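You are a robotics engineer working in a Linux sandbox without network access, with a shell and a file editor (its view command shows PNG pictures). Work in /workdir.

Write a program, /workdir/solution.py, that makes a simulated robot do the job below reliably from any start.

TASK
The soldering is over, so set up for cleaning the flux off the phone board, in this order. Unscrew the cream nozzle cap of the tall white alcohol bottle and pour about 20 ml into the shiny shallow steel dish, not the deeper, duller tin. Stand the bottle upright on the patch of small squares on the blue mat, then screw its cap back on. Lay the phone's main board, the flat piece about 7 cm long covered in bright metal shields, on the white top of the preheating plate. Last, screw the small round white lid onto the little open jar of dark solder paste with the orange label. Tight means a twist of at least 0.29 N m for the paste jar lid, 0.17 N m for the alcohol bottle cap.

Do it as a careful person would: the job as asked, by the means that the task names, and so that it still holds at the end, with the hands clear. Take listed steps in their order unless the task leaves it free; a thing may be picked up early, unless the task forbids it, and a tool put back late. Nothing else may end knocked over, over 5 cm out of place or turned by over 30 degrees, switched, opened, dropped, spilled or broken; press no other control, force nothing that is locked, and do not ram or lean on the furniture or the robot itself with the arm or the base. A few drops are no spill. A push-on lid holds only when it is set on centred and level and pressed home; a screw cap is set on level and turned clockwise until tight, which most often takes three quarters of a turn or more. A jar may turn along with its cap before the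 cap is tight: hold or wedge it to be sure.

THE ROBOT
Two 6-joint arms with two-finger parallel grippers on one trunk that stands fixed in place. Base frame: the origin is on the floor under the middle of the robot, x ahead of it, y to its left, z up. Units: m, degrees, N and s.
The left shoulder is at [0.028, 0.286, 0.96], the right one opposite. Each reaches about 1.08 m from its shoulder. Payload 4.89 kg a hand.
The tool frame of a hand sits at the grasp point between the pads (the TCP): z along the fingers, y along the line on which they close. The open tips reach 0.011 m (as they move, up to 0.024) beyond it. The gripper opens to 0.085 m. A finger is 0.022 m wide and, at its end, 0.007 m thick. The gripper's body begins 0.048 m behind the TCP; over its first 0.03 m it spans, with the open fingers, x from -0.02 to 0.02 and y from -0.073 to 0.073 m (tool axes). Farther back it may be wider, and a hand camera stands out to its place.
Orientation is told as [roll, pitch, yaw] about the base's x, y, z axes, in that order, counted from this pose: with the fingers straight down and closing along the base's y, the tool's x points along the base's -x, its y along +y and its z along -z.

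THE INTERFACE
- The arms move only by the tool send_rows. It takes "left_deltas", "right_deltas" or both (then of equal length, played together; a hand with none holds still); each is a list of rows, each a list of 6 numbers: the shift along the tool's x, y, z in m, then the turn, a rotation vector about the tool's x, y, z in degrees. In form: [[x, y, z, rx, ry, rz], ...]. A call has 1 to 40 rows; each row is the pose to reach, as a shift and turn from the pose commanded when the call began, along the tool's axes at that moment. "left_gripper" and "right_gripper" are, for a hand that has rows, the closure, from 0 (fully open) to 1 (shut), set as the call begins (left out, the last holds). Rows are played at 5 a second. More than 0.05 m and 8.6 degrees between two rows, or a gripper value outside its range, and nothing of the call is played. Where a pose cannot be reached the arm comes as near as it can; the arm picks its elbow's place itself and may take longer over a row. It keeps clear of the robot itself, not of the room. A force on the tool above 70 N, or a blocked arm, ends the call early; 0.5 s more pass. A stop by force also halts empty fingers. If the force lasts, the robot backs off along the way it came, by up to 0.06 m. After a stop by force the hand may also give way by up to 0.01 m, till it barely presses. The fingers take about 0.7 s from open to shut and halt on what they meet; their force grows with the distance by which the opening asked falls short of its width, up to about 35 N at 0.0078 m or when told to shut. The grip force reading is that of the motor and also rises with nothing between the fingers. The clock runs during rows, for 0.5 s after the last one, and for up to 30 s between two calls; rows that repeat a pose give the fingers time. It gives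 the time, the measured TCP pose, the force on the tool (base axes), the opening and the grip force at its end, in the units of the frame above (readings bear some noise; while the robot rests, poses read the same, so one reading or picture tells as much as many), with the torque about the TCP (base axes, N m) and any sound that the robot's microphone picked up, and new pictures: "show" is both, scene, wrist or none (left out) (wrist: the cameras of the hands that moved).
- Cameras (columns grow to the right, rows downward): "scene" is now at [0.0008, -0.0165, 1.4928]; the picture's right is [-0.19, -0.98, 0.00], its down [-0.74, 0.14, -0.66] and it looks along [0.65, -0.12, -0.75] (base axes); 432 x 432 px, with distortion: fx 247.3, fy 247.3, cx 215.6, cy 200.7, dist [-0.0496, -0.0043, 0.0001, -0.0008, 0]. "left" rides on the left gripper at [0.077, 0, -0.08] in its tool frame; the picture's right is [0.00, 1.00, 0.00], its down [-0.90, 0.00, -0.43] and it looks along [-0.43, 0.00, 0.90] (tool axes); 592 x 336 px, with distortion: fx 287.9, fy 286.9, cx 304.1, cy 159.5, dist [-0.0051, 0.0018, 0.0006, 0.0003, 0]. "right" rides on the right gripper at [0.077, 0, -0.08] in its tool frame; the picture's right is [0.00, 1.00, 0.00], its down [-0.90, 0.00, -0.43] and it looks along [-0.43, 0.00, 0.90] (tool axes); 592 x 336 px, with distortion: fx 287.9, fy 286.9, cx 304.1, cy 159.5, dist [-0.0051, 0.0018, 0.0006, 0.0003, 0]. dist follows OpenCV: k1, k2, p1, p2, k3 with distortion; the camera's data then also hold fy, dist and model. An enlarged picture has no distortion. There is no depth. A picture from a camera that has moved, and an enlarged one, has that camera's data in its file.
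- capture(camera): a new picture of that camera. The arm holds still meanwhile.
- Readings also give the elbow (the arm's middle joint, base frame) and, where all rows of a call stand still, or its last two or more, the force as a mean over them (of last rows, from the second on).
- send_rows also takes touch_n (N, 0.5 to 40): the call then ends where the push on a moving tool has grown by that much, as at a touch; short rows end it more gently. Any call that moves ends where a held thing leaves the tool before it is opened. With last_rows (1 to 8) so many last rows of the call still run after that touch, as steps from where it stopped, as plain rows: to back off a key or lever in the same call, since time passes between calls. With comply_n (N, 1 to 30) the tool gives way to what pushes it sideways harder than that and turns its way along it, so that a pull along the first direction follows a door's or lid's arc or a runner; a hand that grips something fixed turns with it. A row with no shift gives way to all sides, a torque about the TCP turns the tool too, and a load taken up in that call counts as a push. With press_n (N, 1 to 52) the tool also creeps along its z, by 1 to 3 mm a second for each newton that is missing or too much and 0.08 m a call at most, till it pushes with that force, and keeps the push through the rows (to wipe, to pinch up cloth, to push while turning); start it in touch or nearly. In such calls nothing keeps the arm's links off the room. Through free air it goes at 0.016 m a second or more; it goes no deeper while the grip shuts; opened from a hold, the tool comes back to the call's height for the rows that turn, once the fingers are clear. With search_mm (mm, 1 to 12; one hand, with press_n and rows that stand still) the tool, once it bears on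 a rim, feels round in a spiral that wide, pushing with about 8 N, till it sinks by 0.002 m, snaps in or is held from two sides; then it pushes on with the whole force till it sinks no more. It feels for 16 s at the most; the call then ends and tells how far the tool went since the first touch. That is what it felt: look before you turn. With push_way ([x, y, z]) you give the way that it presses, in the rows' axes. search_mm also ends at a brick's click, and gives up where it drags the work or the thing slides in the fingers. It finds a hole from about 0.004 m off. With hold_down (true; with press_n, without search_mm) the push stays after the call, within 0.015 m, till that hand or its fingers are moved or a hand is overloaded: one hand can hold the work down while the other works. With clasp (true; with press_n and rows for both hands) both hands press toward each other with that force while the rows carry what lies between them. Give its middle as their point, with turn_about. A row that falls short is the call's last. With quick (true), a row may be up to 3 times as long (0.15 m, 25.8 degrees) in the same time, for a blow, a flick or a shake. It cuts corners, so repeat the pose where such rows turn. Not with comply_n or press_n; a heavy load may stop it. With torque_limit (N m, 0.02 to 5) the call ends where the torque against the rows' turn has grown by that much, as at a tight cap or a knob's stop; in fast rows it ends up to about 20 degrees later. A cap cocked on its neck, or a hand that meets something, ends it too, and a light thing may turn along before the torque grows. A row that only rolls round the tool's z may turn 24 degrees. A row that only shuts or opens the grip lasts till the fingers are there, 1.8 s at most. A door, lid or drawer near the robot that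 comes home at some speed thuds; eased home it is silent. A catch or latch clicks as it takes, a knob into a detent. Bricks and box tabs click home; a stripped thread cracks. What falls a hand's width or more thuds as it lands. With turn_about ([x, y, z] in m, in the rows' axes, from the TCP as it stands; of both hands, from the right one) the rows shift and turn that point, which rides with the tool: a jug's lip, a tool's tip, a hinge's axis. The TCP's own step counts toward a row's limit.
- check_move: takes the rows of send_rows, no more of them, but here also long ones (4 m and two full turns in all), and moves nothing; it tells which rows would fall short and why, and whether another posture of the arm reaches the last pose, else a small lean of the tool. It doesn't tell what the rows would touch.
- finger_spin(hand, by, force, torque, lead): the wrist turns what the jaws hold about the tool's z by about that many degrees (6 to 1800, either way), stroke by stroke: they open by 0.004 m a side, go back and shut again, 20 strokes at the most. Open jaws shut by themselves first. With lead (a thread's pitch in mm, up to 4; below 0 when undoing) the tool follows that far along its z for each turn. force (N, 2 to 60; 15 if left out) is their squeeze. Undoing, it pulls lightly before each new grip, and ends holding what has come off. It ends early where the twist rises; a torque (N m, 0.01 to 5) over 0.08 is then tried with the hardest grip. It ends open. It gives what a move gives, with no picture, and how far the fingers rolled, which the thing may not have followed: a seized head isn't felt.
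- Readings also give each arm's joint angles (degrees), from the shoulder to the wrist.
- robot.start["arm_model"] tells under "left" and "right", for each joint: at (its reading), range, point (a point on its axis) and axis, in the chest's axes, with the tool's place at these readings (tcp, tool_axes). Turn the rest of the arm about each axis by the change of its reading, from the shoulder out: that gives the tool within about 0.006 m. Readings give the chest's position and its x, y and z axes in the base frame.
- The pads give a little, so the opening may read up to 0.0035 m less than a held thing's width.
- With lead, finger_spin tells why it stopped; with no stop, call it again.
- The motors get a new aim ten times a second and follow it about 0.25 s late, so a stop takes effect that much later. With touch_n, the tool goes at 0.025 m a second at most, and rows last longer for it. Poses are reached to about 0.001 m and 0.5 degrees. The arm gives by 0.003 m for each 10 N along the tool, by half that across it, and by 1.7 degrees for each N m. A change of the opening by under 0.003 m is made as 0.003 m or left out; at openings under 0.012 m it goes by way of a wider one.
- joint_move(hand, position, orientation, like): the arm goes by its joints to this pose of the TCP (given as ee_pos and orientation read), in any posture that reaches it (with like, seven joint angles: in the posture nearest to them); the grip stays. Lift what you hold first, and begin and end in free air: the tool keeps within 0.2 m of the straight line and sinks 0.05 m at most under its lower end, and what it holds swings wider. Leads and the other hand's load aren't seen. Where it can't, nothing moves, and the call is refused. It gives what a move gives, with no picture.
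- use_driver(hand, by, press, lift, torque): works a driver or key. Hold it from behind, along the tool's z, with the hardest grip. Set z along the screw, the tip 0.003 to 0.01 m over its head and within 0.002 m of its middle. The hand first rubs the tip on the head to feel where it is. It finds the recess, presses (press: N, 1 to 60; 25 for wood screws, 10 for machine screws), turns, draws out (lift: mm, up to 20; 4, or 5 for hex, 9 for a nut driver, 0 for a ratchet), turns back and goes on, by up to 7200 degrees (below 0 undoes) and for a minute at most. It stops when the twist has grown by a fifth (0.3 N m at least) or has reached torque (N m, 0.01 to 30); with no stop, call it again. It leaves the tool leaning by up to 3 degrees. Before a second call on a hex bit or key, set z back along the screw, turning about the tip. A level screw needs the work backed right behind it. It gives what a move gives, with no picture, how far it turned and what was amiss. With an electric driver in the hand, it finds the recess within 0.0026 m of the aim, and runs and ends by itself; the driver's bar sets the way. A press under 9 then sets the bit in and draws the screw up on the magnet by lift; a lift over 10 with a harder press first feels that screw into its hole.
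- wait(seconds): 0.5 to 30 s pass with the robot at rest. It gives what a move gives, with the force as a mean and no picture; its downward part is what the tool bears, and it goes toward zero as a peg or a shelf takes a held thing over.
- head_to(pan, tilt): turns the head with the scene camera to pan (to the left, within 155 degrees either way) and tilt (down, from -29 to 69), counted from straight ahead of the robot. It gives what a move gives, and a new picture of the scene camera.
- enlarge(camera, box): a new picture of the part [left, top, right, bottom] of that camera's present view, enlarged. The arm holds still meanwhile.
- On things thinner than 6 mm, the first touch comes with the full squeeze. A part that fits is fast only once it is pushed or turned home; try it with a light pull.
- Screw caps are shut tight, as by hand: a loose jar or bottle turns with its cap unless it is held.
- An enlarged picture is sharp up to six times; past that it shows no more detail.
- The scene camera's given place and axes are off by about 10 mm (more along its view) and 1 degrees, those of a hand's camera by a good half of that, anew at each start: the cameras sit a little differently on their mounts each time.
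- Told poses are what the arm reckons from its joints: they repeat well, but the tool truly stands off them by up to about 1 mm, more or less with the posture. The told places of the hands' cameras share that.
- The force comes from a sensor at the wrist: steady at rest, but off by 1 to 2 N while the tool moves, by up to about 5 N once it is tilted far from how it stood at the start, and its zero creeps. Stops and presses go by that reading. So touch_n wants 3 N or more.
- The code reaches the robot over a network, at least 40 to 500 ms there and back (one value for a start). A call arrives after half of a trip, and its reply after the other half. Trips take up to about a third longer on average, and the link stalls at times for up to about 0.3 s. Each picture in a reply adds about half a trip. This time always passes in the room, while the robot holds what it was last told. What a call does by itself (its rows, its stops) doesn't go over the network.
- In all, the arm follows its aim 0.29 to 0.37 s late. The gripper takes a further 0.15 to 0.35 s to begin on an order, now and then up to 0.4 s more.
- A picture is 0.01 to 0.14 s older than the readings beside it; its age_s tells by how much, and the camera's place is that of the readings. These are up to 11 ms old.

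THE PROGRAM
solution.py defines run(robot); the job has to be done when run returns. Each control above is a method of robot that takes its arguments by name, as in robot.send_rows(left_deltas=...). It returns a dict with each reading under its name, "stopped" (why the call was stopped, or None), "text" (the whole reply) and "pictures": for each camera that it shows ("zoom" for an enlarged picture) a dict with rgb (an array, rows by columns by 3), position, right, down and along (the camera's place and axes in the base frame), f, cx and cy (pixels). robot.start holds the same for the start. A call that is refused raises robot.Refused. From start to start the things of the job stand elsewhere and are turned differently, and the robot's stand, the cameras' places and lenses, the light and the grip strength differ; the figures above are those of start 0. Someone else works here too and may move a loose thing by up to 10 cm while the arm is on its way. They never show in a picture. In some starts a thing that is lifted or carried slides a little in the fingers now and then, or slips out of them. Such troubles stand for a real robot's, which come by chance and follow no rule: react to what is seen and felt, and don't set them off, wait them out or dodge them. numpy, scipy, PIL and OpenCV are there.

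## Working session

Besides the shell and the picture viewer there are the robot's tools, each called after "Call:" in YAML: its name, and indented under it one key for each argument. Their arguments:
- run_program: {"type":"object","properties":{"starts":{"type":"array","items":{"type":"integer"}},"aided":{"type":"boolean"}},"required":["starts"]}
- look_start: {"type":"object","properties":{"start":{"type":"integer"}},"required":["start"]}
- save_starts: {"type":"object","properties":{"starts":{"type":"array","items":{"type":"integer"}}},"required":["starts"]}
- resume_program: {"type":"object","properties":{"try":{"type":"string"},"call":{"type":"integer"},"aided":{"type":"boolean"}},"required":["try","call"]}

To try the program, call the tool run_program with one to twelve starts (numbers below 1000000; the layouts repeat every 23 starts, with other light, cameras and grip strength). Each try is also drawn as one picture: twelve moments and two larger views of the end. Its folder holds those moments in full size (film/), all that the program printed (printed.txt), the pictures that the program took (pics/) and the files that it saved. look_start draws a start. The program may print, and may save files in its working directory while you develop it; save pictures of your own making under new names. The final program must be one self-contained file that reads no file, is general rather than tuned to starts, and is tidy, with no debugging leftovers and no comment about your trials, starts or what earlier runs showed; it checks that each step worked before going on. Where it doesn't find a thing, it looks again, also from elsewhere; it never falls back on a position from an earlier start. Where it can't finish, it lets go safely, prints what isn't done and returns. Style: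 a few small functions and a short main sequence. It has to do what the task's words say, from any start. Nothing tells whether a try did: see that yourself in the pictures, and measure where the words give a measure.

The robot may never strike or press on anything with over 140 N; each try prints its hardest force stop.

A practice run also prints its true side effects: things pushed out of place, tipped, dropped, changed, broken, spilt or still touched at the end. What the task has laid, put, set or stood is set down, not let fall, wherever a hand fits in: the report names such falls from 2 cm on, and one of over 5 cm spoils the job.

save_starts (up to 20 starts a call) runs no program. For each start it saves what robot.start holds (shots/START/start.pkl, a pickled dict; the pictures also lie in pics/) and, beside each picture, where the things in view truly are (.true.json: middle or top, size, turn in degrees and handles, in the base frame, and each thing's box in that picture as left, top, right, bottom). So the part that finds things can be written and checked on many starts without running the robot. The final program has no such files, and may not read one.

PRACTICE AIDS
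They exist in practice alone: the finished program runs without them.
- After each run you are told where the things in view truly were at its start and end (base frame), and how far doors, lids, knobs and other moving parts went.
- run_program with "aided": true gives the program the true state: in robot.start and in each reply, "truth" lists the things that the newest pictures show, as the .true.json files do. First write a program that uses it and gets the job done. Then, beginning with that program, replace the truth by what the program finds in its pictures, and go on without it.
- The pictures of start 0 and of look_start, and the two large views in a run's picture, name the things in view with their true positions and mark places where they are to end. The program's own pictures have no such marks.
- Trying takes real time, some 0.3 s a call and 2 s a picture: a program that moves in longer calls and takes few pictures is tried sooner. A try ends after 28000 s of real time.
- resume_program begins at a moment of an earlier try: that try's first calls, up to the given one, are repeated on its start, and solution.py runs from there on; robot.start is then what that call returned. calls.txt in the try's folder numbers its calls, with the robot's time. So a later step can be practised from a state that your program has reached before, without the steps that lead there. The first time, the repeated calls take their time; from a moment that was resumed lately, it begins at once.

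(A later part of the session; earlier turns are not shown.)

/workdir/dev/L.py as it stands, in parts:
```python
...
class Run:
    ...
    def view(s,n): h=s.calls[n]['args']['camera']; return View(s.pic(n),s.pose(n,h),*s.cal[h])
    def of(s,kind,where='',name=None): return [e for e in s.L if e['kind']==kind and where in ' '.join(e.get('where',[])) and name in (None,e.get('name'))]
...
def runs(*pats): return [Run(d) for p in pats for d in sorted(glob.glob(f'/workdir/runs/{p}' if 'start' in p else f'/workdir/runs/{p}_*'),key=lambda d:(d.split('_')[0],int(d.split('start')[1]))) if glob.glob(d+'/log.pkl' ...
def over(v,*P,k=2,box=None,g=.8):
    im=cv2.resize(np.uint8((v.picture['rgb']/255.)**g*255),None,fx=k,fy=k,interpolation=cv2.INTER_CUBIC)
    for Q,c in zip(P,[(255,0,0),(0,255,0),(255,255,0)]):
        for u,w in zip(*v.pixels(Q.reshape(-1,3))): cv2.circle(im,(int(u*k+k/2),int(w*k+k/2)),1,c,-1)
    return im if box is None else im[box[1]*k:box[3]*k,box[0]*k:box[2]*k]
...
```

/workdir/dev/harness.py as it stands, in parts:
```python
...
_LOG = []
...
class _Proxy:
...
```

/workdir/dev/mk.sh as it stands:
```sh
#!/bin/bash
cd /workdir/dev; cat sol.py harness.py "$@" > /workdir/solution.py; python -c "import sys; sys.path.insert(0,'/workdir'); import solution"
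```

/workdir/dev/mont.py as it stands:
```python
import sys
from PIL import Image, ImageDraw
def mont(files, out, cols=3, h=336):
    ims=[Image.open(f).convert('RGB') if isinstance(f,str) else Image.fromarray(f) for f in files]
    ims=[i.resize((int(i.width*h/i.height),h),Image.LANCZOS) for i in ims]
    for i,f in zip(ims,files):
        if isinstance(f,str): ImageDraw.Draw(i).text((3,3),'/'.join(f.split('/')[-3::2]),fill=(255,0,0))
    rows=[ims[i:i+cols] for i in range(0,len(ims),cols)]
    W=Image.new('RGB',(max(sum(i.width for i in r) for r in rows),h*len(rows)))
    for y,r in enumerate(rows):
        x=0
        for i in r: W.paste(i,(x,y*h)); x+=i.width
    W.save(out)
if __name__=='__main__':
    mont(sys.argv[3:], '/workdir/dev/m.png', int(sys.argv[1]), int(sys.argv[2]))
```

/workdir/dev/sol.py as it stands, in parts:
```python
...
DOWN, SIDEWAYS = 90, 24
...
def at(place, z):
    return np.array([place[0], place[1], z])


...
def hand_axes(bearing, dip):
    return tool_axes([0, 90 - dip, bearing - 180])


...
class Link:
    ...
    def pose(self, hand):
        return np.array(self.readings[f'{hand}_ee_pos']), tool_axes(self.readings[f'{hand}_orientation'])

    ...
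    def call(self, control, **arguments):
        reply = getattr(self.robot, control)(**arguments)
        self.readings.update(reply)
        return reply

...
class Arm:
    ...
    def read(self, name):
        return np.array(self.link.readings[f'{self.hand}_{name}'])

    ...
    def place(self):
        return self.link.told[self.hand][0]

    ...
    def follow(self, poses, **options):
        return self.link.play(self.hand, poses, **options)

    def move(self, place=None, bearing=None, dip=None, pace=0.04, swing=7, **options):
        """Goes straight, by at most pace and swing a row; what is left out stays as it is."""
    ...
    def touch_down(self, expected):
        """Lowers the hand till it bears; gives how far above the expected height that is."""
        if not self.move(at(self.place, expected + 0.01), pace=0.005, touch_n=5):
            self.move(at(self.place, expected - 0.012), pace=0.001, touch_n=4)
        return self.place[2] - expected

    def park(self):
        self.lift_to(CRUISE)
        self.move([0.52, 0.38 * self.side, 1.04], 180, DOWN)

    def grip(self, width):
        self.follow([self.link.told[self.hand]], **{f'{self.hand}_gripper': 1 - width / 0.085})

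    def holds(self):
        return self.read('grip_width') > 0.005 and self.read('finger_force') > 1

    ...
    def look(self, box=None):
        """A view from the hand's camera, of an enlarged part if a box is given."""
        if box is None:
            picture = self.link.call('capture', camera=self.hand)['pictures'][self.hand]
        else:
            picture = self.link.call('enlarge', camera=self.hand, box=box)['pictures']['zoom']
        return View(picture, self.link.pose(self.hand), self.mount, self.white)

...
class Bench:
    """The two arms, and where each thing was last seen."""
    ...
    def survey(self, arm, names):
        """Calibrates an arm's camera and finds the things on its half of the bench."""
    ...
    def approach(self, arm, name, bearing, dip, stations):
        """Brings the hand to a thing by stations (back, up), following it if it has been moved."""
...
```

Call:
run_program:
  starts: [0,49,53,56,58]
  aided: true

```text
start 0: the program ran to its end; ended at 370 s after 242 calls; force stops 0; side effects: none; picture: runs/020_start0/film.png
truly, at the start (base frame, m): alcohol bottle middle [0.468, -0.113, 0.803], turned 81.0 degrees; steel dipping dish middle [0.625, -0.109, 0.764], turned -157.0 degrees; mat screw grid top [0.549, 0.074, 0.753], turned -90.0 degrees; phone main board middle [0.57, -0.258, 0.751], turned -22.0 degrees; preheating plate top top [0.805, -0.16, 0.829], turned -90.0 degrees; solder paste jar middle [0.532, 0.082, 0.768], turned -82.0 degrees; scrap shield middle [0.655, -0.274, 0.755], turned 0.0 degrees; scrap tin middle [0.655, -0.26, 0.768], turned -90.0 degrees; phone battery middle [0.567, 0.22, 0.76], turned -91.0 degrees; opened phone middle [0.579, 0.218, 0.757], turned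 -91.0 degrees; paste jar lid middle [0.52, 0.14, 0.757], turned -90.0 degrees; marker pen middle [0.653, 0.172, 0.757], turned -1.0 degrees; scrap shield middle [0.643, -0.253, 0.755], turned -120.0 degrees; marker pen cap middle [0.653, 0.222, 0.757], turned -1.0 degrees; scrap shield middle [0.667, -0.253, 0.755], turned 120.0 degrees; purple screwdriver middle [0.671, 0.203, 0.757], turned 2.0 degrees
truly, at the end (base frame, m): alcohol bottle middle [0.468, -0.113, 0.803], turned 81.0 degrees; steel dipping dish middle [0.625, -0.109, 0.764], turned -157.0 degrees; mat screw grid top [0.549, 0.074, 0.753], turned -90.0 degrees; phone main board middle [0.567, -0.257, 0.751], turned 9.0 degrees; preheating plate top top [0.805, -0.16, 0.829], turned -90.0 degrees; solder paste jar middle [0.532, 0.082, 0.768], turned -82.0 degrees; scrap shield middle [0.643, -0.253, 0.755], turned -120.0 degrees; scrap tin middle [0.655, -0.26, 0.768], turned -90.0 degrees; scrap shield middle [0.667, -0.253, 0.755], turned 120.0 degrees; plate temperature dial middle [0.72, -0.184, 0.779], turned to 0.0 degrees (shut 0.0, open 270.0); alcohol bottle cap middle [0.468, -0.113, 0.865], turned 81.0 degrees; preheating plate middle [0.804, -0.16, 0.789], turned -90.0 degrees; focus knob middle [0.611, 0.624, 0.965], turned to -0.2 degrees (shut -300.0, open 300.0); crumpled tissue middle [0.55, 0.39, 0.76]; toothbrush middle [0.475, 0.367, 0.758], turned 129.0 degrees; flux syringe middle [0.512, 0.278, 0.762], turned 118.0 degrees
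truly, parts that move: focus knob turns from -300 (shut) to 300 (open) degrees: -0.2 at the start, -0.2 to -0.2 on the way, -0.2 at the end; preheating plate switch turns from 0 (shut) to 44 (open) degrees: -0 at the start, -0 to -0 on the way, -0 at the end; tweezers arm turns from 0 (shut) to 3 (open) degrees: -0 at the start, -0 to -0 on the way, -0 at the end; plate temperature dial turns from 0 (shut) to 270 (open) degrees: 0 at the start, 0 to 0 on the way, 0 at the end

start 49: the program ran to its end; ended at 306 s after 237 calls; force stops 0; side effects: none; picture: runs/020_start49/film.png
truly, at the start (base frame, m): alcohol bottle middle [0.635, -0.011, 0.803], turned 0.0 degrees; steel dipping dish middle [0.629, 0.08, 0.764], turned -127.0 degrees; mat screw grid top [0.549, 0.174, 0.753], turned -90.0 degrees; phone main board middle [0.475, -0.062, 0.751], turned 124.0 degrees; preheating plate top top [0.805, -0.06, 0.829], turned -90.0 degrees; solder paste jar middle [0.425, 0.165, 0.769], turned 52.0 degrees; alcohol bottle cap middle [0.635, -0.011, 0.865], turned 0.0 degrees; solder mask vial cap middle [0.672, 0.418, 0.759], turned 1.0 degrees; solder mask vial middle [0.672, 0.408, 0.759], turned 1.0 degrees; boot lead middle [0.669, 0.408, 0.759], turned -91.0 degrees; focus knob middle [0.611, 0.724, 0.965], turned to -0.2 degrees (shut -300.0, open 300.0); rear camera middle [0.615, 0.425, 0.755], turned -90.0 degrees; soldering station switch middle [0.732, 0.52, 0.782], turned to -0.0 degrees (shut 0.0, open 44.0); small shield can middle [0.632, 0.439, 0.754], turned -90.0 degrees; coin motor middle [0.616, 0.405, 0.754], turned -90.0 degrees; dark sim tray middle [0.602, 0.435, 0.756], turned -90.0 degrees
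truly, at the end (base frame, m): alcohol bottle middle [0.635, -0.011, 0.803], turned 0.0 degrees; steel dipping dish middle [0.629, 0.08, 0.764], turned -127.0 degrees; mat screw grid top [0.549, 0.174, 0.753], turned -90.0 degrees; phone main board middle [0.476, -0.068, 0.751], turned 130.0 degrees; preheating plate top top [0.805, -0.06, 0.829], turned -90.0 degrees; solder paste jar middle [0.425, 0.165, 0.769], turned 52.0 degrees; alcohol bottle cap middle [0.635, -0.011, 0.865], turned 0.0 degrees; scrap tin middle [0.655, -0.16, 0.768], turned -90.0 degrees; scrap shield middle [0.655, -0.174, 0.755], turned 0.0 degrees; plate temperature dial middle [0.72, -0.084, 0.779], turned to 0.0 degrees (shut 0.0, open 270.0); preheating plate switch middle [0.717, -0.14, 0.775], turned to -0.0 degrees (shut 0.0, open 44.0); flux syringe middle [0.512, 0.378, 0.762], turned 118.0 degrees; grey screwdriver middle [0.478, 0.393, 0.761], turned 125.0 degrees; phone battery middle [0.567, 0.32, 0.76], turned -91.0 degrees; flex cable middle [0.583, 0.389, 0.755], turned -90.0 degrees; opened phone middle [0.579, 0.318, 0.757], turned -91.0 degrees
truly, parts that move: focus knob turns from -300 (shut) to 300 (open) degrees: -0.2 at the start, -0.2 to -0.2 on the way, -0.2 at the end; soldering station switch turns from 0 (shut) to 44 (open) degrees: -0 at the start, -0 to -0 on the way, -0 at the end; plate temperature dial turns from 0 (shut) to 270 (open) degrees: 0 at the start, 0 to 0 on the way, 0 at the end; preheating plate switch turns from 0 (shut) to 44 (open) degrees: -0 at the start, -0 to -0 on the way, -0 at the end; tweezers arm turns from 0 (shut) to 3 (open) degrees: -0 at the start, -0 to -0 on the way, -0 at the end

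start 53: the program ran to its end; ended at 310 s after 230 calls; force stops 0; side effects: none; picture: runs/020_start53/film.png
truly, at the start (base frame, m): alcohol bottle middle [0.427, 0.012, 0.803], turned 141.0 degrees; steel dipping dish middle [0.589, -0.084, 0.764], turned -170.0 degrees; mat screw grid top [0.499, 0.124, 0.753], turned -90.0 degrees; phone main board middle [0.515, -0.165, 0.751], turned 127.0 degrees; preheating plate top top [0.755, -0.11, 0.829], turned -90.0 degrees; solder paste jar middle [0.439, 0.128, 0.768], turned -176.0 degrees; tweezers arm middle [0.627, 0.261, 0.757], turned to -0.0 degrees (shut 0.0, open 3.0); purple screwdriver middle [0.621, 0.253, 0.757], turned 2.0 degrees; marker pen cap middle [0.603, 0.272, 0.757], turned -1.0 degrees; marker pen middle [0.603, 0.222, 0.757], turned -1.0 degrees; iron stand middle [0.685, 0.215, 0.772], turned -90.0 degrees; tweezers middle [0.627, 0.268, 0.754], turned -177.0 degrees; vibration motor middle [0.581, 0.307, 0.754], turned -90.0 degrees; opened phone middle [0.529, 0.268, 0.757], turned -91.0 degrees; phone battery middle [0.517, 0.27, 0.76], turned -91.0 degrees; proximity sensor middle [0.584, 0.337, 0.754], turned -90.0 degrees
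truly, at the end (base frame, m): alcohol bottle middle [0.427, 0.012, 0.803], turned 141.0 degrees; steel dipping dish middle [0.589, -0.084, 0.764], turned -170.0 degrees; mat screw grid top [0.499, 0.124, 0.753], turned -90.0 degrees; phone main board middle [0.516, -0.174, 0.751], turned 162.0 degrees; preheating plate top top [0.755, -0.11, 0.829], turned -90.0 degrees; solder paste jar middle [0.439, 0.128, 0.768], turned -176.0 degrees; scrap tin middle [0.605, -0.21, 0.768], turned -90.0 degrees; scrap shield middle [0.617, -0.203, 0.755], turned 120.0 degrees; plate temperature dial middle [0.67, -0.134, 0.779], turned to 0.0 degrees (shut 0.0, open 270.0); alcohol bottle cap middle [0.427, 0.012, 0.865], turned 141.0 degrees; preheating plate middle [0.754, -0.11, 0.789], turned -90.0 degrees; steel spatula middle [0.508, 0.407, 0.755], turned 128.0 degrees; charging board middle [0.527, 0.364, 0.754], turned -90.0 degrees; crumpled tissue middle [0.5, 0.44, 0.76]; flux syringe middle [0.462, 0.328, 0.762], turned 118.0 degrees; flex cable middle [0.533, 0.339, 0.755], turned -90.0 degrees
truly, parts that move: tweezers arm turns from 0 (shut) to 3 (open) degrees: -0 at the start, -0 to -0 on the way, -0 at the end; plate temperature dial turns from 0 (shut) to 270 (open) degrees: 0 at the start, 0 to 0 on the way, 0 at the end; preheating plate switch turns from 0 (shut) to 44 (open) degrees: -0 at the start, -0 to -0 on the way, -0 at the end

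start 56: the program ran to its end; ended at 607 s after 385 calls; force stops 0; side effects: none; picture: runs/020_start56/film.png
truly, at the start (base frame, m): alcohol bottle middle [0.38, -0.072, 0.803], turned 25.0 degrees; steel dipping dish middle [0.563, -0.102, 0.764], turned -120.0 degrees; mat screw grid top [0.499, 0.074, 0.753], turned -90.0 degrees; phone main board middle [0.514, -0.246, 0.751], turned -146.0 degrees; preheating plate top top [0.755, -0.16, 0.829], turned -90.0 degrees; solder paste jar middle [0.55, 0.094, 0.768], turned -33.0 degrees; phone battery middle [0.517, 0.22, 0.76], turned -91.0 degrees; opened phone middle [0.529, 0.218, 0.757], turned -91.0 degrees; paste jar lid middle [0.47, 0.14, 0.757], turned -90.0 degrees; marker pen middle [0.603, 0.172, 0.757], turned -1.0 degrees; scrap tin middle [0.605, -0.26, 0.768], turned -90.0 degrees; marker pen cap middle [0.603, 0.222, 0.757], turned -1.0 degrees; purple screwdriver middle [0.621, 0.203, 0.757], turned 2.0 degrees; tweezers arm middle [0.627, 0.211, 0.757], turned to -0.0 degrees (shut 0.0, open 3.0); vibration motor middle [0.581, 0.257, 0.754], turned -90.0 degrees; plastic pry pick middle [0.445, 0.2, 0.753], turned -90.0 degrees
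truly, at the end (base frame, m): alcohol bottle middle [0.38, -0.072, 0.803], turned 25.0 degrees; steel dipping dish middle [0.563, -0.102, 0.764], turned -120.0 degrees; mat screw grid top [0.499, 0.074, 0.753], turned -90.0 degrees; phone main board middle [0.518, -0.241, 0.751], turned -143.0 degrees; preheating plate top top [0.755, -0.16, 0.829], turned -90.0 degrees; solder paste jar middle [0.55, 0.094, 0.768], turned -33.0 degrees; scrap tin middle [0.605, -0.26, 0.768], turned -90.0 degrees; plate temperature dial middle [0.67, -0.184, 0.779], turned to 0.0 degrees (shut 0.0, open 270.0); alcohol bottle cap middle [0.38, -0.072, 0.865], turned 25.0 degrees; preheating plate middle [0.754, -0.16, 0.789], turned -90.0 degrees; focus knob middle [0.561, 0.624, 0.965], turned to -0.2 degrees (shut -300.0, open 300.0); crumpled tissue middle [0.5, 0.39, 0.76]; steel spatula middle [0.508, 0.357, 0.755], turned 128.0 degrees; charging board middle [0.527, 0.314, 0.754], turned -90.0 degrees; loudspeaker module middle [0.596, 0.392, 0.754], turned -90.0 degrees; toothbrush middle [0.425, 0.367, 0.758], turned 129.0 degrees
truly, parts that move: tweezers arm turns from 0 (shut) to 3 (open) degrees: -0 at the start, -0 to -0 on the way, -0 at the end; focus knob turns from -300 (shut) to 300 (open) degrees: -0.2 at the start, -0.2 to -0.2 on the way, -0.2 at the end; preheating plate switch turns from 0 (shut) to 44 (open) degrees: -0 at the start, -0 to -0 on the way, -0 at the end; plate temperature dial turns from 0 (shut) to 270 (open) degrees: 0 at the start, 0 to 0 on the way, 0 at the end

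start 58: the program ran to its end; ended at 343 s after 230 calls; force stops 0; side effects: none; picture: runs/020_start58/film.png
truly, at the start (base frame, m): alcohol bottle middle [0.45, -0.066, 0.803], turned -95.0 degrees; steel dipping dish middle [0.624, -0.066, 0.764], turned -134.0 degrees; mat screw grid top [0.549, 0.074, 0.753], turned -90.0 degrees; phone main board middle [0.514, -0.24, 0.751], turned 38.0 degrees; preheating plate top top [0.805, -0.16, 0.829], turned -90.0 degrees; solder paste jar middle [0.583, 0.093, 0.768], turned 163.0 degrees; scrap tin middle [0.655, -0.26, 0.768], turned -90.0 degrees; scrap shield middle [0.655, -0.274, 0.755], turned 0.0 degrees; scrap shield middle [0.643, -0.253, 0.755], turned -120.0 degrees; scrap shield middle [0.667, -0.253, 0.755], turned 120.0 degrees; preheating plate switch middle [0.717, -0.24, 0.775], turned to -0.0 degrees (shut 0.0, open 44.0); phone battery middle [0.567, 0.22, 0.76], turned -91.0 degrees; paste jar lid middle [0.52, 0.14, 0.757], turned -90.0 degrees; opened phone middle [0.579, 0.218, 0.757], turned -91.0 degrees; marker pen middle [0.653, 0.172, 0.757], turned -1.0 degrees; marker pen cap middle [0.653, 0.222, 0.757], turned -1.0 degrees
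truly, at the end (base frame, m): alcohol bottle middle [0.45, -0.066, 0.803], turned -95.0 degrees; steel dipping dish middle [0.624, -0.066, 0.764], turned -134.0 degrees; mat screw grid top [0.549, 0.074, 0.753], turned -90.0 degrees; phone main board middle [0.534, -0.228, 0.751], turned 39.0 degrees; preheating plate top top [0.805, -0.16, 0.829], turned -90.0 degrees; solder paste jar middle [0.583, 0.093, 0.768], turned 163.0 degrees; plate temperature dial middle [0.72, -0.184, 0.779], turned to 0.0 degrees (shut 0.0, open 270.0); alcohol bottle cap middle [0.45, -0.066, 0.865], turned -95.0 degrees; focus knob middle [0.611, 0.624, 0.965], turned to -0.2 degrees (shut -300.0, open 300.0); preheating plate middle [0.804, -0.16, 0.789], turned -90.0 degrees; crumpled tissue middle [0.55, 0.39, 0.76]; toothbrush middle [0.475, 0.367, 0.758], turned 129.0 degrees; flux syringe middle [0.512, 0.278, 0.762], turned 118.0 degrees; grey screwdriver middle [0.479, 0.293, 0.761], turned 125.0 degrees; microphone board middle [0.617, 0.364, 0.754], turned -90.0 degrees; front camera middle [0.617, 0.353, 0.755], turned -91.0 degrees
truly, parts that move: preheating plate switch turns from 0 (shut) to 44 (open) degrees: -0 at the start, -0 to -0 on the way, -0 at the end; focus knob turns from -300 (shut) to 300 (open) degrees: -0.2 at the start, -0.2 to -0.2 on the way, -0.2 at the end; plate temperature dial turns from 0 (shut) to 270 (open) degrees: 0 at the start, 0 to 0 on the way, 0 at the end; tweezers arm turns from 0 (shut) to 3 (open) degrees: -0 at the start, -0 to -0 on the way, -0 at the end
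```

```bash
cd /workdir/dev; python - <<'E'
from L import *
O=[r.of('out')[0]['value'] for r in runs('020') if r.of('out')]
for row in zip(*O): print(row[0][0]*1000,round(row[0][1]*1000,1),' | '.join(f'{x[2]:28s}' for x in row))
E
```

```text
0.3 36.4 z1.3 w38.4/4.3 4.9 3.9 OK    | z1.6 w38.4/5.4 5.1 5.2 OK    | z1.5 w38.4/6.6 5.5 SLIP      | z1.9 w38.4/4.2 SLIP          | z1.5 w38.4/7.6 7.4 SLIP     
0.3 37.1 z1.4 w38.4/4.9 4.6 4.7 OK    | z1.5 w38.4/3.8 2.9 2.7 OK    | z1.6 w38.8/5.0 SLIP          | z1.0 w38.8/4.0 3.3 4.0 OK    |  SLIP                       
0.3 37.8  SLIP                        | z1.5 w38.8/1.1 0.7 0.5 OK    | z1.4 w38.8/2.9 2.5 1.7 OK    | z1.3 w38.8/1.5 1.9 1.5 OK    | z1.5 w38.8/2.6 2.2 2.4 OK   
0.3 38.5 z1.3 w39.2/1.2 0.1 0.1 no    | z1.0 w38.8/1.0 0.3 0.1 no    | z1.4 w38.8/0.5 0.1 0.2 no    | z1.5 w38.8/1.8 1.3 0.5 OK    | z1.3 w38.8/0.6 0.1 0.1 no   
0.8 36.4 z2.3 w36.4/1.3 0.0 0.1 no    | z1.6 w38.0/4.3 SLIP          | z1.6 w38.4/5.8 4.7 SLIP      | z1.5 w38.4/6.2 5.7 5.8 OK    | z1.5 w37.6/6.0 SLIP         
0.8 37.1 z2.1 w38.4/3.8 3.1 2.4 SLIP  | z1.2 w38.8/3.0 3.2 3.3 OK    | z2.5 w36.4/3.8 0.1 0.0 no    | z1.4 w38.4/4.1 4.2 3.6 OK    | z1.4 w38.4/2.2 1.8 2.2 OK   
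0.8 37.8 z1.8 w38.4/0.4 0.0 0.0 no    | z1.3 w38.8/1.1 1.4 1.6 OK    |  SLIP                        | z1.5 w38.4/2.9 2.9 2.4 OK    | z1.5 w38.4/1.2 0.9 0.9 no   
0.8 38.5 z1.7 w38.8/1.2 1.2 0.9 no    | z1.4 w38.8/0.5 0.7 1.0 no    | z1.7 w38.4/0.4 0.9 0.7 OK    | z1.3 w39.1/0.2 0.1 0.1 no    | z1.6 w38.8/0.1 0.1 0.0 no   
1.3 36.4 z1.6 w38.4/5.8 5.2 4.1 SLIP  | z2.4 w36.9/2.5 SLIP          | z1.6 w38.4/5.6 4.6 4.4 OK    | z1.2 w38.4/6.0 6.1 5.9 OK    |  SLIP                       
1.3 37.1 z1.6 w38.0/2.5 1.9 2.1 OK    | z1.6 w38.4/3.1 2.7 2.4 OK    | z1.8 w38.4/5.2 4.8 4.9 OK    | z1.2 w38.4/4.2 4.0 3.9 OK    | z1.6 w38.8/3.6 4.5 3.9 OK   
1.3 37.8 z1.5 w38.8/1.5 0.7 0.0 no    | z1.2 w38.4/1.6 1.3 1.5 OK    | z2.1 w37.2/3.5 3.5 3.9 SLIP  | z1.3 w38.8/2.1 2.2 2.7 OK    | z1.5 w38.8/1.0 0.4 0.2 no   
1.3 38.5 z1.4 w39.2/0.1 0.1 0.1 no    | z1.6 w38.8/1.2 1.3 0.0 no    | z1.7 w38.8/0.8 0.1 0.0 no    | z1.5 w38.8/0.8 0.1 0.1 no    | z1.5 w38.8/0.9 0.6 1.7 no   
```

```bash
cd /workdir/dev; sed -n '/^def job/,$p' ../runs/015_start12/solution.py | cut -c1-260 | head -30; cut -c1-200 ../runs/015_start12/printed.txt | head -30; python - <<'E'
from L import *
r=runs('020_start58')[0]
E=r.of('search',name='board'); ims=[]
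for e in (E[2],E[3]):
    v=r.view(e['n']); ims.append(over(v,k=5,box=(200,130,400,300)))
mont(ims,'m.png',2,680)
E
```

```text
(no output)
```

View /workdir/dev/m.png

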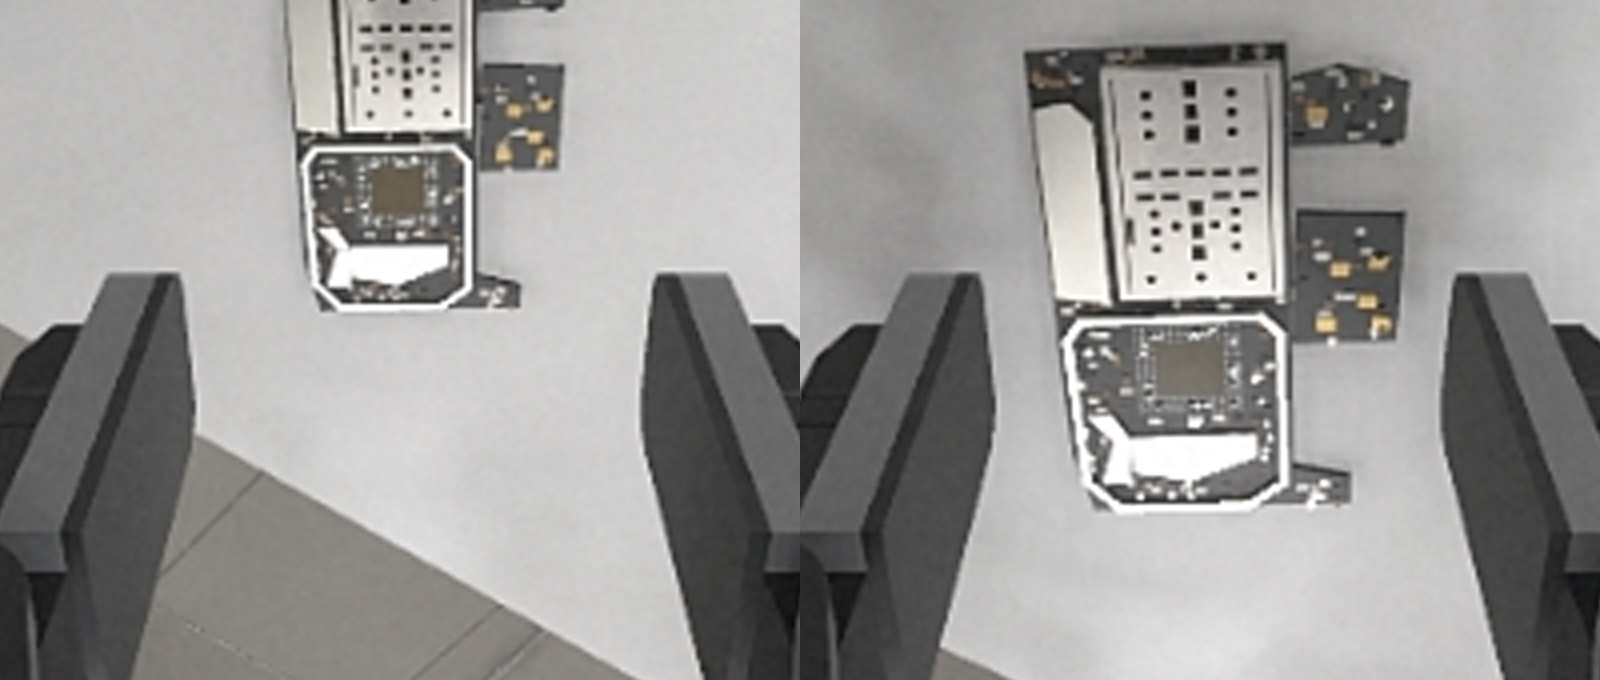

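```bash
cd /workdir/dev; cut -c1-230 p8.py; for d in 013_start0 014_start12 015_start12; do ls ../runs/$d | tr '\n' ' '; wc -l ../runs/$d/printed.txt; done; for f in ../runs/015_start12/*.txt; do [ $(basename $f) != calls.txt ] && cut -c1-170 $f | head -24; done
```

```text
def at(P, z): return np.array([P[0], P[1], z])
def reach(w): return -0.0332+np.sqrt(0.0573**2-(w/2-0.0065)**2)
def hd(az): return np.array([np.cos(np.radians(az)), np.sin(np.radians(az)), 0])
def run(robot):
    import io, contextlib
    b = Bot(robot); N = 'phone main board'; P = b.c(N); P0 = P.copy()
    b.move('right', at(P, 0.95)); out = open('out.txt', 'w')
    st = lambda: f"z {b.last['right_ee_pos'][2]} F {b.last['right_force'][2]} w {b.last['right_grip_width']} f {b.last['right_finger_force']} h {b.c(N)[2]} |"
    for off, floor, ask in ((0, -0.001, 0.0395), (0, -0.001, 0.0385), (0, -0.001, 0.0375), (0, -0.001, 0.0365), (0, -0.003, 0.0375), (0.0043, 0, 0.030), (0.0043, 0, 0.028), (0.0043, 0, 0.026), (0.0043, 0, 0.024), (0.0043, 0, 0.022
      with contextlib.redirect_stdout(io.StringIO()):
        yaw = b.T[N]['yaw']; P = b.c(N)-off*hd(yaw); y = (yaw+180) % 180-90; W = 0.03 if off else 0.04
        b.move('right', at(P, 0.80), down(y), grip=W+0.008, show='wrist')
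        b.move('right', at(P, 0.75+reach(W)+floor), step=0.006); s = st(); b.grip('right', ask); s += st()
        b.move('right', at(P, 0.785), step=0.004); s += st()
        b.path('right', [(at(P, 0.785), down(y+a)) for a in (8, 16, 8, 0, -8, -16, -8, 0)*3]); s += st()
        b.move('right', at(P, 0.7745), step=0.004); b.grip('right', W+0.008); b.move('right', at(P, 0.80), step=0.02)
        print(off, floor, ask, s, file=out, flush=True)
calls.txt film film.png pics printed.txt solution.py 35 ../runs/013_start0/printed.txt
calls.txt film film.png pics printed.txt solution.py 48 ../runs/014_start12/printed.txt
calls.txt film film.png out.txt pics printed.txt solution.py 0 ../runs/015_start12/printed.txt
0 -0.001 0.0395 z 0.7713 F 0.9 w 0.048 f 0.1 h 0.751 |z 0.7726 F 3.6 w 0.0392 f 0.2 h 0.751 |z 0.7845 F -0.3 w 0.0392 f 0.0 h 0.751 |z 0.7845 F 0.1 w 0.0392 f 0.2 h 0.751
0 -0.001 0.0385 z 0.7715 F 0.2 w 0.048 f 0.1 h 0.751 |z 0.7727 F 4.0 w 0.0388 f 1.9 h 0.751 |z 0.7844 F 0.4 w 0.0388 f 1.5 h 0.763 |z 0.7846 F 0.2 w 0.0388 f 0.9 h 0.763 
0 -0.001 0.0375 z 0.7711 F 1.3 w 0.0484 f 0.3 h 0.751 |z 0.7727 F 4.5 w 0.0384 f 3.3 h 0.751 |z 0.7842 F 0.0 w 0.0384 f 2.4 h 0.763 |z 0.7844 F 0.1 w 0.0384 f 2.4 h 0.763
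0 -0.001 0.0365 z 0.7712 F 1.2 w 0.048 f 0.0 h 0.751 |z 0.7727 F 3.4 w 0.0384 f 6.9 h 0.751 |z 0.7843 F -0.3 w 0.0384 f 6.4 h 0.763 |z 0.7848 F 0.3 w 0.0379 f 5.2 h 0.763
0 -0.003 0.0375 z 0.7712 F 7.0 w 0.0484 f 1.0 h 0.751 |z 0.7732 F 17.1 w 0.0364 f 33.3 h 0.751 |z 0.7737 F 1.7 w 0.0379 f 0.3 h 0.751 |z 0.7847 F 0.0 w 0.0379 f 0.0 h 0.7
0.0043 0 0.03 z 0.7738 F 2.2 w 0.0379 f 0.4 h 0.751 |z 0.7743 F 3.5 w 0.03 f 0.1 h 0.751 |z 0.7845 F 0.0 w 0.03 f 0.1 h 0.751 |z 0.7847 F 0.2 w 0.03 f 0.1 h 0.751 |
0.0043 0 0.028 z 0.7737 F 1.4 w 0.0379 f 0.1 h 0.751 |z 0.7747 F 3.4 w 0.028 f 0.3 h 0.751 |z 0.7849 F -0.1 w 0.028 f 0.1 h 0.751 |z 0.7851 F 0.2 w 0.028 f 0.1 h 0.751 |
0.0043 0 0.026 z 0.7735 F 1.2 w 0.0379 f 0.3 h 0.751 |z 0.7748 F 3.7 w 0.026 f 0.3 h 0.751 |z 0.7848 F 0.3 w 0.026 f 0.1 h 0.751 |z 0.7847 F 0.7 w 0.026 f 0.0 h 0.751 |
0.0043 0 0.024 z 0.7738 F 0.4 w 0.0379 f 0.0 h 0.751 |z 0.7752 F 4.7 w 0.0244 f 2.7 h 0.751 |z 0.7848 F 0.4 w 0.0239 f 0.0 h 0.751 |z 0.785 F 0.6 w 0.0239 f 0.1 h 0.751 |
0.0043 0 0.022 z 0.7737 F 0.9 w 0.0379 f 0.1 h 0.751 |z 0.776 F 6.8 w 0.0232 f 3.9 h 0.751 |z 0.7843 F -0.1 w 0.022 f 0.0 h 0.751 |z 0.7853 F 0.1 w 0.022 f 0.1 h 0.751 |
0.0043 0 0.019 z 0.7736 F 1.5 w 0.0379 f 0.1 h 0.751 |z 0.7767 F 9.0 w 0.0192 f 0.1 h 0.751 |z 0.7849 F 0.0 w 0.0192 f 0.1 h 0.751 |z 0.7852 F -0.3 w 0.0192 f 0.1 h 0.751
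```

```bash
cd /workdir/dev; cat > x2.py <<'E'
def rock(arm, dip, floor):
    start = arm.dip; s = -1 if start + dip < 180 else 1
    corner = np.array([0.011 * s, 0, 0.0227]); pivot = at(arm.place + hand_axes(arm.bearing, start) @ corner, floor)
    arm.follow([(pivot - A @ corner, A) for A in (hand_axes(arm.bearing, d) for d in np.linspace(start, dip, int(abs(dip - start) / 5) + 2))])
def _run(robot):
    bench = Bench(robot); right = bench.right
    bench.left.park(); right.park(); bench.survey(right, ['board']); bench.places['patch'] = np.array([0, 1., 0]); out = []
    combos = [(p, a, q) for p in ((55,), (45,), (115, 90, 55)) for a in (0.0371, 0.0378) for q in (0.0338, 0.029)]
    np.random.default_rng(int(right.read('ee_pos')[0]*1e4)).shuffle(combos)
    st = lambda: f"{right.read('grip_width')*1000:.1f}/{right.read('finger_force'):.0f} "
    for i, (pat, a, q) in enumerate(combos):
        right.grip(0.048)
        board = bench.approach(right, 'board', lambda: (bench.turns['board'] + 30) % 180 + 60, DOWN, [(0, 0.19), (0, 0.06), (0, 0.032)][1*(i > 0):])
        right.touch_down(board[2] + 0.021); z0 = right.place[2]; res = ''; floor = z0 - 0.0214
        try:
            right.grip(a); res += st()
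            for d in pat: rock(right, d, floor)
            res += st(); right.grip(q); res += st(); low = right.place
            right.move(low + 0.012 * Z, pace=0.006)
            p, b = right.place, right.bearing
            right.move(p, b + 20); right.move(p, b); right.link.call('wait', seconds=4); res += st(); right.look()
            t = [t for t in right.link.readings['truth'] if t['name'] == 'phone main board'][0]; P, A = right.link.pose('right')
            res += f"{((A.T @ (t['centre'] - P))[[0, 2]]*1000).round().astype(int)} {t['tilt']}"
            right.move(low + 0.001 * Z, pace=0.004); res += ' OK' if right.holds() else ' no'
        except Slipped: res += 'SLIP'
        out.append((pat, a, q, res)); right.grip(0.048); right.move(at(right.place, 0.81), dip=DOWN)
        _LOG.append(dict(kind='out', n=_Proxy.n, value=sorted(out)))
E
./mk.sh x2.py
```

```text
(no output)
```

Call:
run_program:
  starts: [0,49,53,58]
  aided: true

```text
start 0: the program ran to its end; ended at 447 s after 270 calls; force stops 0; side effects: none; picture: runs/021_start0/film.png
truly, at the start (base frame, m): alcohol bottle middle [0.468, -0.113, 0.803], turned 81.0 degrees; steel dipping dish middle [0.625, -0.109, 0.764], turned -157.0 degrees; mat screw grid top [0.549, 0.074, 0.753], turned -90.0 degrees; phone main board middle [0.57, -0.258, 0.751], turned -22.0 degrees; preheating plate top top [0.805, -0.16, 0.829], turned -90.0 degrees; solder paste jar middle [0.532, 0.082, 0.768], turned -82.0 degrees; scrap shield middle [0.655, -0.274, 0.755], turned 0.0 degrees; scrap tin middle [0.655, -0.26, 0.768], turned -90.0 degrees; phone battery middle [0.567, 0.22, 0.76], turned -91.0 degrees; opened phone middle [0.579, 0.218, 0.757], turned -91.0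 degrees; paste jar lid middle [0.52, 0.14, 0.757], turned -90.0 degrees; marker pen middle [0.653, 0.172, 0.757], turned -1.0 degrees; scrap shield middle [0.643, -0.253, 0.755], turned -120.0 degrees; marker pen cap middle [0.653, 0.222, 0.757], turned -1.0 degrees; scrap shield middle [0.667, -0.253, 0.755], turned 120.0 degrees; purple screwdriver middle [0.671, 0.203, 0.757], turned 2.0 degrees
truly, at the end (base frame, m): alcohol bottle middle [0.468, -0.113, 0.803], turned 81.0 degrees; steel dipping dish middle [0.625, -0.109, 0.764], turned -157.0 degrees; mat screw grid top [0.549, 0.074, 0.753], turned -90.0 degrees; phone main board middle [0.575, -0.272, 0.751], turned 2.0 degrees; preheating plate top top [0.805, -0.16, 0.829], turned -90.0 degrees; solder paste jar middle [0.532, 0.082, 0.768], turned -82.0 degrees; scrap shield middle [0.643, -0.253, 0.755], turned -120.0 degrees; scrap tin middle [0.655, -0.26, 0.768], turned -90.0 degrees; scrap shield middle [0.655, -0.274, 0.755], turned 0.0 degrees; scrap shield middle [0.667, -0.253, 0.755], turned 120.0 degrees; preheating plate switch middle [0.717, -0.24, 0.775], turned to -0.0 degrees (shut 0.0, open 44.0); plate temperature dial middle [0.72, -0.184, 0.779], turned to 0.0 degrees (shut 0.0, open 270.0); alcohol bottle cap middle [0.468, -0.113, 0.865], turned 81.0 degrees; preheating plate middle [0.804, -0.16, 0.789], turned -90.0 degrees; focus knob middle [0.611, 0.624, 0.965], turned to -0.2 degrees (shut -300.0, open 300.0); crumpled tissue middle [0.55, 0.39, 0.76]
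truly, parts that move: focus knob turns from -300 (shut) to 300 (open) degrees: -0.2 at the start, -0.2 to -0.2 on the way, -0.2 at the end; plate temperature dial turns from 0 (shut) to 270 (open) degrees: 0 at the start, 0 to 0 on the way, 0 at the end; preheating plate switch turns from 0 (shut) to 44 (open) degrees: -0 at the start, -0 to -0 on the way, -0 at the end

start 49: the program ran to its end; ended at 385 s after 268 calls; force stops 0; side effects: none; picture: runs/021_start49/film.png
truly, at the start (base frame, m): alcohol bottle middle [0.635, -0.011, 0.803], turned 0.0 degrees; steel dipping dish middle [0.629, 0.08, 0.764], turned -127.0 degrees; mat screw grid top [0.549, 0.174, 0.753], turned -90.0 degrees; phone main board middle [0.475, -0.062, 0.751], turned 124.0 degrees; preheating plate top top [0.805, -0.06, 0.829], turned -90.0 degrees; solder paste jar middle [0.425, 0.165, 0.769], turned 52.0 degrees; alcohol bottle cap middle [0.635, -0.011, 0.865], turned 0.0 degrees; solder mask vial cap middle [0.672, 0.418, 0.759], turned 1.0 degrees; solder mask vial middle [0.672, 0.408, 0.759], turned 1.0 degrees; boot lead middle [0.669, 0.408, 0.759], turned -91.0 degrees; focus knob middle [0.611, 0.724, 0.965], turned to -0.2 degrees (shut -300.0, open 300.0); rear camera middle [0.615, 0.425, 0.755], turned -90.0 degrees; soldering station switch middle [0.732, 0.52, 0.782], turned to -0.0 degrees (shut 0.0, open 44.0); small shield can middle [0.632, 0.439, 0.754], turned -90.0 degrees; coin motor middle [0.616, 0.405, 0.754], turned -90.0 degrees; dark sim tray middle [0.602, 0.435, 0.756], turned -90.0 degrees
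truly, at the end (base frame, m): alcohol bottle middle [0.635, -0.011, 0.803], turned 0.0 degrees; steel dipping dish middle [0.629, 0.08, 0.764], turned -127.0 degrees; mat screw grid top [0.549, 0.174, 0.753], turned -90.0 degrees; phone main board middle [0.46, -0.053, 0.751], turned 155.0 degrees; solder paste jar middle [0.425, 0.165, 0.769], turned 52.0 degrees; alcohol bottle cap middle [0.635, -0.011, 0.865], turned 0.0 degrees; flux syringe middle [0.512, 0.378, 0.762], turned 118.0 degrees; grey screwdriver middle [0.478, 0.393, 0.761], turned 125.0 degrees; phone battery middle [0.567, 0.32, 0.76], turned -91.0 degrees; paste jar lid middle [0.52, 0.24, 0.757], turned -90.0 degrees; flex cable middle [0.583, 0.389, 0.755], turned -90.0 degrees; charging board middle [0.577, 0.414, 0.754], turned -90.0 degrees; steel spatula middle [0.558, 0.457, 0.755], turned 128.0 degrees; opened phone middle [0.579, 0.318, 0.757], turned -91.0 degrees; plastic pry pick middle [0.495, 0.3, 0.753], turned -90.0 degrees; toothbrush middle [0.475, 0.467, 0.758], turned 129.0 degrees
truly, parts that move: focus knob turns from -300 (shut) to 300 (open) degrees: -0.2 at the start, -0.2 to -0.2 on the way, -0.2 at the end; soldering station switch turns from 0 (shut) to 44 (open) degrees: -0 at the start, -0 to -0 on the way, -0 at the end; plate temperature dial turns from 0 (shut) to 270 (open) degrees: 0 at the start, 0 to 0 on the way, 0 at the end; preheating plate switch turns from 0 (shut) to 44 (open) degrees: -0 at the start, -0 to -0 on the way, -0 at the end

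start 53: the program ran to its end; ended at 364 s after 244 calls; force stops 0; side effects: none; picture: runs/021_start53/film.png
truly, at the start (base frame, m): alcohol bottle middle [0.427, 0.012, 0.803], turned 141.0 degrees; steel dipping dish middle [0.589, -0.084, 0.764], turned -170.0 degrees; mat screw grid top [0.499, 0.124, 0.753], turned -90.0 degrees; phone main board middle [0.515, -0.165, 0.751], turned 127.0 degrees; preheating plate top top [0.755, -0.11, 0.829], turned -90.0 degrees; solder paste jar middle [0.439, 0.128, 0.768], turned -176.0 degrees; tweezers arm middle [0.627, 0.261, 0.757], turned to -0.0 degrees (shut 0.0, open 3.0); purple screwdriver middle [0.621, 0.253, 0.757], turned 2.0 degrees; marker pen cap middle [0.603, 0.272, 0.757], turned -1.0 degrees; marker pen middle [0.603, 0.222, 0.757], turned -1.0 degrees; iron stand middle [0.685, 0.215, 0.772], turned -90.0 degrees; tweezers middle [0.627, 0.268, 0.754], turned -177.0 degrees; vibration motor middle [0.581, 0.307, 0.754], turned -90.0 degrees; opened phone middle [0.529, 0.268, 0.757], turned -91.0 degrees; phone battery middle [0.517, 0.27, 0.76], turned -91.0 degrees; proximity sensor middle [0.584, 0.337, 0.754], turned -90.0 degrees
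truly, at the end (base frame, m): alcohol bottle middle [0.427, 0.012, 0.803], turned 141.0 degrees; steel dipping dish middle [0.589, -0.084, 0.764], turned -170.0 degrees; mat screw grid top [0.499, 0.124, 0.753], turned -90.0 degrees; phone main board middle [0.492, -0.152, 0.751], turned 134.0 degrees; preheating plate top top [0.755, -0.11, 0.829], turned -90.0 degrees; solder paste jar middle [0.439, 0.128, 0.768], turned -176.0 degrees; scrap tin middle [0.605, -0.21, 0.768], turned -90.0 degrees; scrap shield middle [0.617, -0.203, 0.755], turned 120.0 degrees; scrap shield middle [0.605, -0.224, 0.755], turned 0.0 degrees; plate temperature dial middle [0.67, -0.134, 0.779], turned to 0.0 degrees (shut 0.0, open 270.0); preheating plate switch middle [0.667, -0.19, 0.775], turned to -0.0 degrees (shut 0.0, open 44.0); alcohol bottle cap middle [0.427, 0.012, 0.865], turned 141.0 degrees; preheating plate middle [0.754, -0.11, 0.789], turned -90.0 degrees; dark sim tray middle [0.552, 0.385, 0.756], turned -90.0 degrees; charging board middle [0.527, 0.364, 0.754], turned -90.0 degrees; steel spatula middle [0.508, 0.407, 0.755], turned 128.0 degrees
truly, parts that move: tweezers arm turns from 0 (shut) to 3 (open) degrees: -0 at the start, -0 to -0 on the way, -0 at the end; plate temperature dial turns from 0 (shut) to 270 (open) degrees: 0 at the start, 0 to 0 on the way, 0 at the end; preheating plate switch turns from 0 (shut) to 44 (open) degrees: -0 at the start, -0 to -0 on the way, -0 at the end

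start 58: the program ran to its end; ended at 344 s after 221 calls; force stops 0; side effects: none; picture: runs/021_start58/film.png
truly, at the start (base frame, m): alcohol bottle middle [0.45, -0.066, 0.803], turned -95.0 degrees; steel dipping dish middle [0.624, -0.066, 0.764], turned -134.0 degrees; mat screw grid top [0.549, 0.074, 0.753], turned -90.0 degrees; phone main board middle [0.514, -0.24, 0.751], turned 38.0 degrees; preheating plate top top [0.805, -0.16, 0.829], turned -90.0 degrees; solder paste jar middle [0.583, 0.093, 0.768], turned 163.0 degrees; scrap tin middle [0.655, -0.26, 0.768], turned -90.0 degrees; scrap shield middle [0.655, -0.274, 0.755], turned 0.0 degrees; scrap shield middle [0.643, -0.253, 0.755], turned -120.0 degrees; scrap shield middle [0.667, -0.253, 0.755], turned 120.0 degrees; preheating plate switch middle [0.717, -0.24, 0.775], turned to -0.0 degrees (shut 0.0, open 44.0); phone battery middle [0.567, 0.22, 0.76], turned -91.0 degrees; paste jar lid middle [0.52, 0.14, 0.757], turned -90.0 degrees; opened phone middle [0.579, 0.218, 0.757], turned -91.0 degrees; marker pen middle [0.653, 0.172, 0.757], turned -1.0 degrees; marker pen cap middle [0.653, 0.222, 0.757], turned -1.0 degrees
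truly, at the end (base frame, m): alcohol bottle middle [0.45, -0.066, 0.803], turned -95.0 degrees; steel dipping dish middle [0.624, -0.066, 0.764], turned -134.0 degrees; mat screw grid top [0.549, 0.074, 0.753], turned -90.0 degrees; phone main board middle [0.484, -0.171, 0.751], turned 49.0 degrees; preheating plate top top [0.805, -0.16, 0.829], turned -90.0 degrees; solder paste jar middle [0.583, 0.093, 0.768], turned 163.0 degrees; alcohol bottle cap middle [0.45, -0.066, 0.865], turned -95.0 degrees; scrap tin middle [0.655, -0.26, 0.768], turned -90.0 degrees; plate temperature dial middle [0.72, -0.184, 0.779], turned to 0.0 degrees (shut 0.0, open 270.0); preheating plate switch middle [0.717, -0.24, 0.775], turned to -0.0 degrees (shut 0.0, open 44.0); focus knob middle [0.611, 0.624, 0.965], turned to -0.2 degrees (shut -300.0, open 300.0); crumpled tissue middle [0.55, 0.39, 0.76]; toothbrush middle [0.475, 0.367, 0.758], turned 129.0 degrees; steel spatula middle [0.558, 0.357, 0.755], turned 128.0 degrees; used wick piece middle [0.501, 0.336, 0.753], turned -90.0 degrees; flux syringe middle [0.512, 0.278, 0.762], turned 118.0 degrees
truly, parts that move: preheating plate switch turns from 0 (shut) to 44 (open) degrees: -0 at the start, -0 to -0 on the way, -0 at the end; focus knob turns from -300 (shut) to 300 (open) degrees: -0.2 at the start, -0.2 to -0.2 on the way, -0.2 at the end; plate temperature dial turns from 0 (shut) to 270 (open) degrees: 0 at the start, 0 to 0 on the way, 0 at the end
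```

```bash
cd /workdir/dev; python - <<'E'
from L import *
O=[r.of('out')[-1]['value'] for r in runs('021') if r.of('out')]
for k in sorted({x[:3] for o in O for x in o}): print(k,' | '.join(x[3] for o in O for x in o if x[:3]==k))
E
```

```text
((45,), 0.0371, 0.029) 38.4/4 38.8/5 38.8/31 38.8/30 [-3 26] 4 OK | 38.4/3 38.8/4 38.4/32 38.4/32 [-5 25] 3 OK | 38.8/4 38.8/4 SLIP | 38.4/6 SLIP
((45,), 0.0371, 0.0338) 38.4/3 38.8/4 38.8/15 38.8/15 [-2 26] 5 OK | 38.8/5 38.8/5 38.4/16 38.4/16 [-3 26] 4 OK | 38.4/5 38.8/4 SLIP | SLIP
((45,), 0.0378, 0.029) 38.8/1 38.4/0 29.2/0 29.2/0 [-10  38] 0 no | 38.8/1 38.4/1 29.6/0 29.6/0 [-11  38] 0 no | SLIP | 38.8/2 38.0/0 29.2/0 28.8/0 [-11  38] 0 no
((45,), 0.0378, 0.0338) 38.8/1 38.4/0 33.2/0 33.2/0 [-11  39] 0 no | 38.8/2 38.0/0 33.1/0 33.1/0 [-12  37] 0 no | 38.8/2 37.9/0 34.4/0 34.0/0 [-10  39] 0 no | 38.8/1 38.0/0 34.0/0 34.0/0 [-11  38] 0 no
((55,), 0.0371, 0.029) 38.4/4 38.8/5 38.8/32 38.8/32 [-2 25] 4 OK | 38.8/4 38.8/3 SLIP | 38.8/4 38.8/4 38.4/32 SLIP | SLIP
((55,), 0.0371, 0.0338) 38.8/5 39.2/6 39.2/18 38.8/18 [-2 24] 5 OK | 38.8/4 38.4/3 33.4/1 SLIP | 38.4/3 38.4/3 37.9/18 37.9/18 [-1 26] 5 OK | 29.2/0 SLIP
((55,), 0.0378, 0.029) 38.8/3 38.0/0 29.2/0 28.8/0 [-8 38] 0 no | 38.8/3 37.6/0 28.9/0 28.9/0 [-10  37] 0 no | 38.8/2 37.9/0 29.3/0 29.3/0 [-8 39] 0 no | SLIP
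((55,), 0.0378, 0.0338) 38.8/3 39.2/4 39.2/18 38.8/18 [-1 24] 6 OK | 38.8/2 38.4/0 34.6/0 34.6/0 [-10  37] 0 no | 38.8/3 38.8/3 SLIP | 38.8/1 38.4/0 33.6/0 33.6/0 [-8 38] 0 no
((115, 90, 55), 0.0371, 0.029) 38.4/3 SLIP | 38.8/4 38.8/4 38.8/33 38.8/34 [-2 25] 3 OK | 38.4/3 SLIP | SLIP
((115, 90, 55), 0.0371, 0.0338) 38.8/4 38.8/3 38.0/14 SLIP | 38.8/4 38.8/4 38.4/16 SLIP | 37.9/3 38.8/4 38.8/18 38.8/19 [-2 26] 4 OK | 38.8/5 38.4/4 SLIP
((115, 90, 55), 0.0378, 0.029) 38.4/2 38.0/0 28.8/0 28.8/0 [-9 38] 0 no | 38.8/2 38.4/0 29.3/0 29.3/0 [-10  36] 0 no | 38.8/3 38.8/2 37.9/34 37.9/34 [-1 26] 4 OK | SLIP
((115, 90, 55), 0.0378, 0.0338) 38.8/1 38.4/0 34.4/0 34.4/0 [-10  37] 0 no | 38.8/2 38.4/0 33.4/0 33.1/0 [-10  36] 0 no | 38.8/1 37.9/0 34.4/1 34.0/0 [-8 38] 0 no | 38.8/3 SLIP
```

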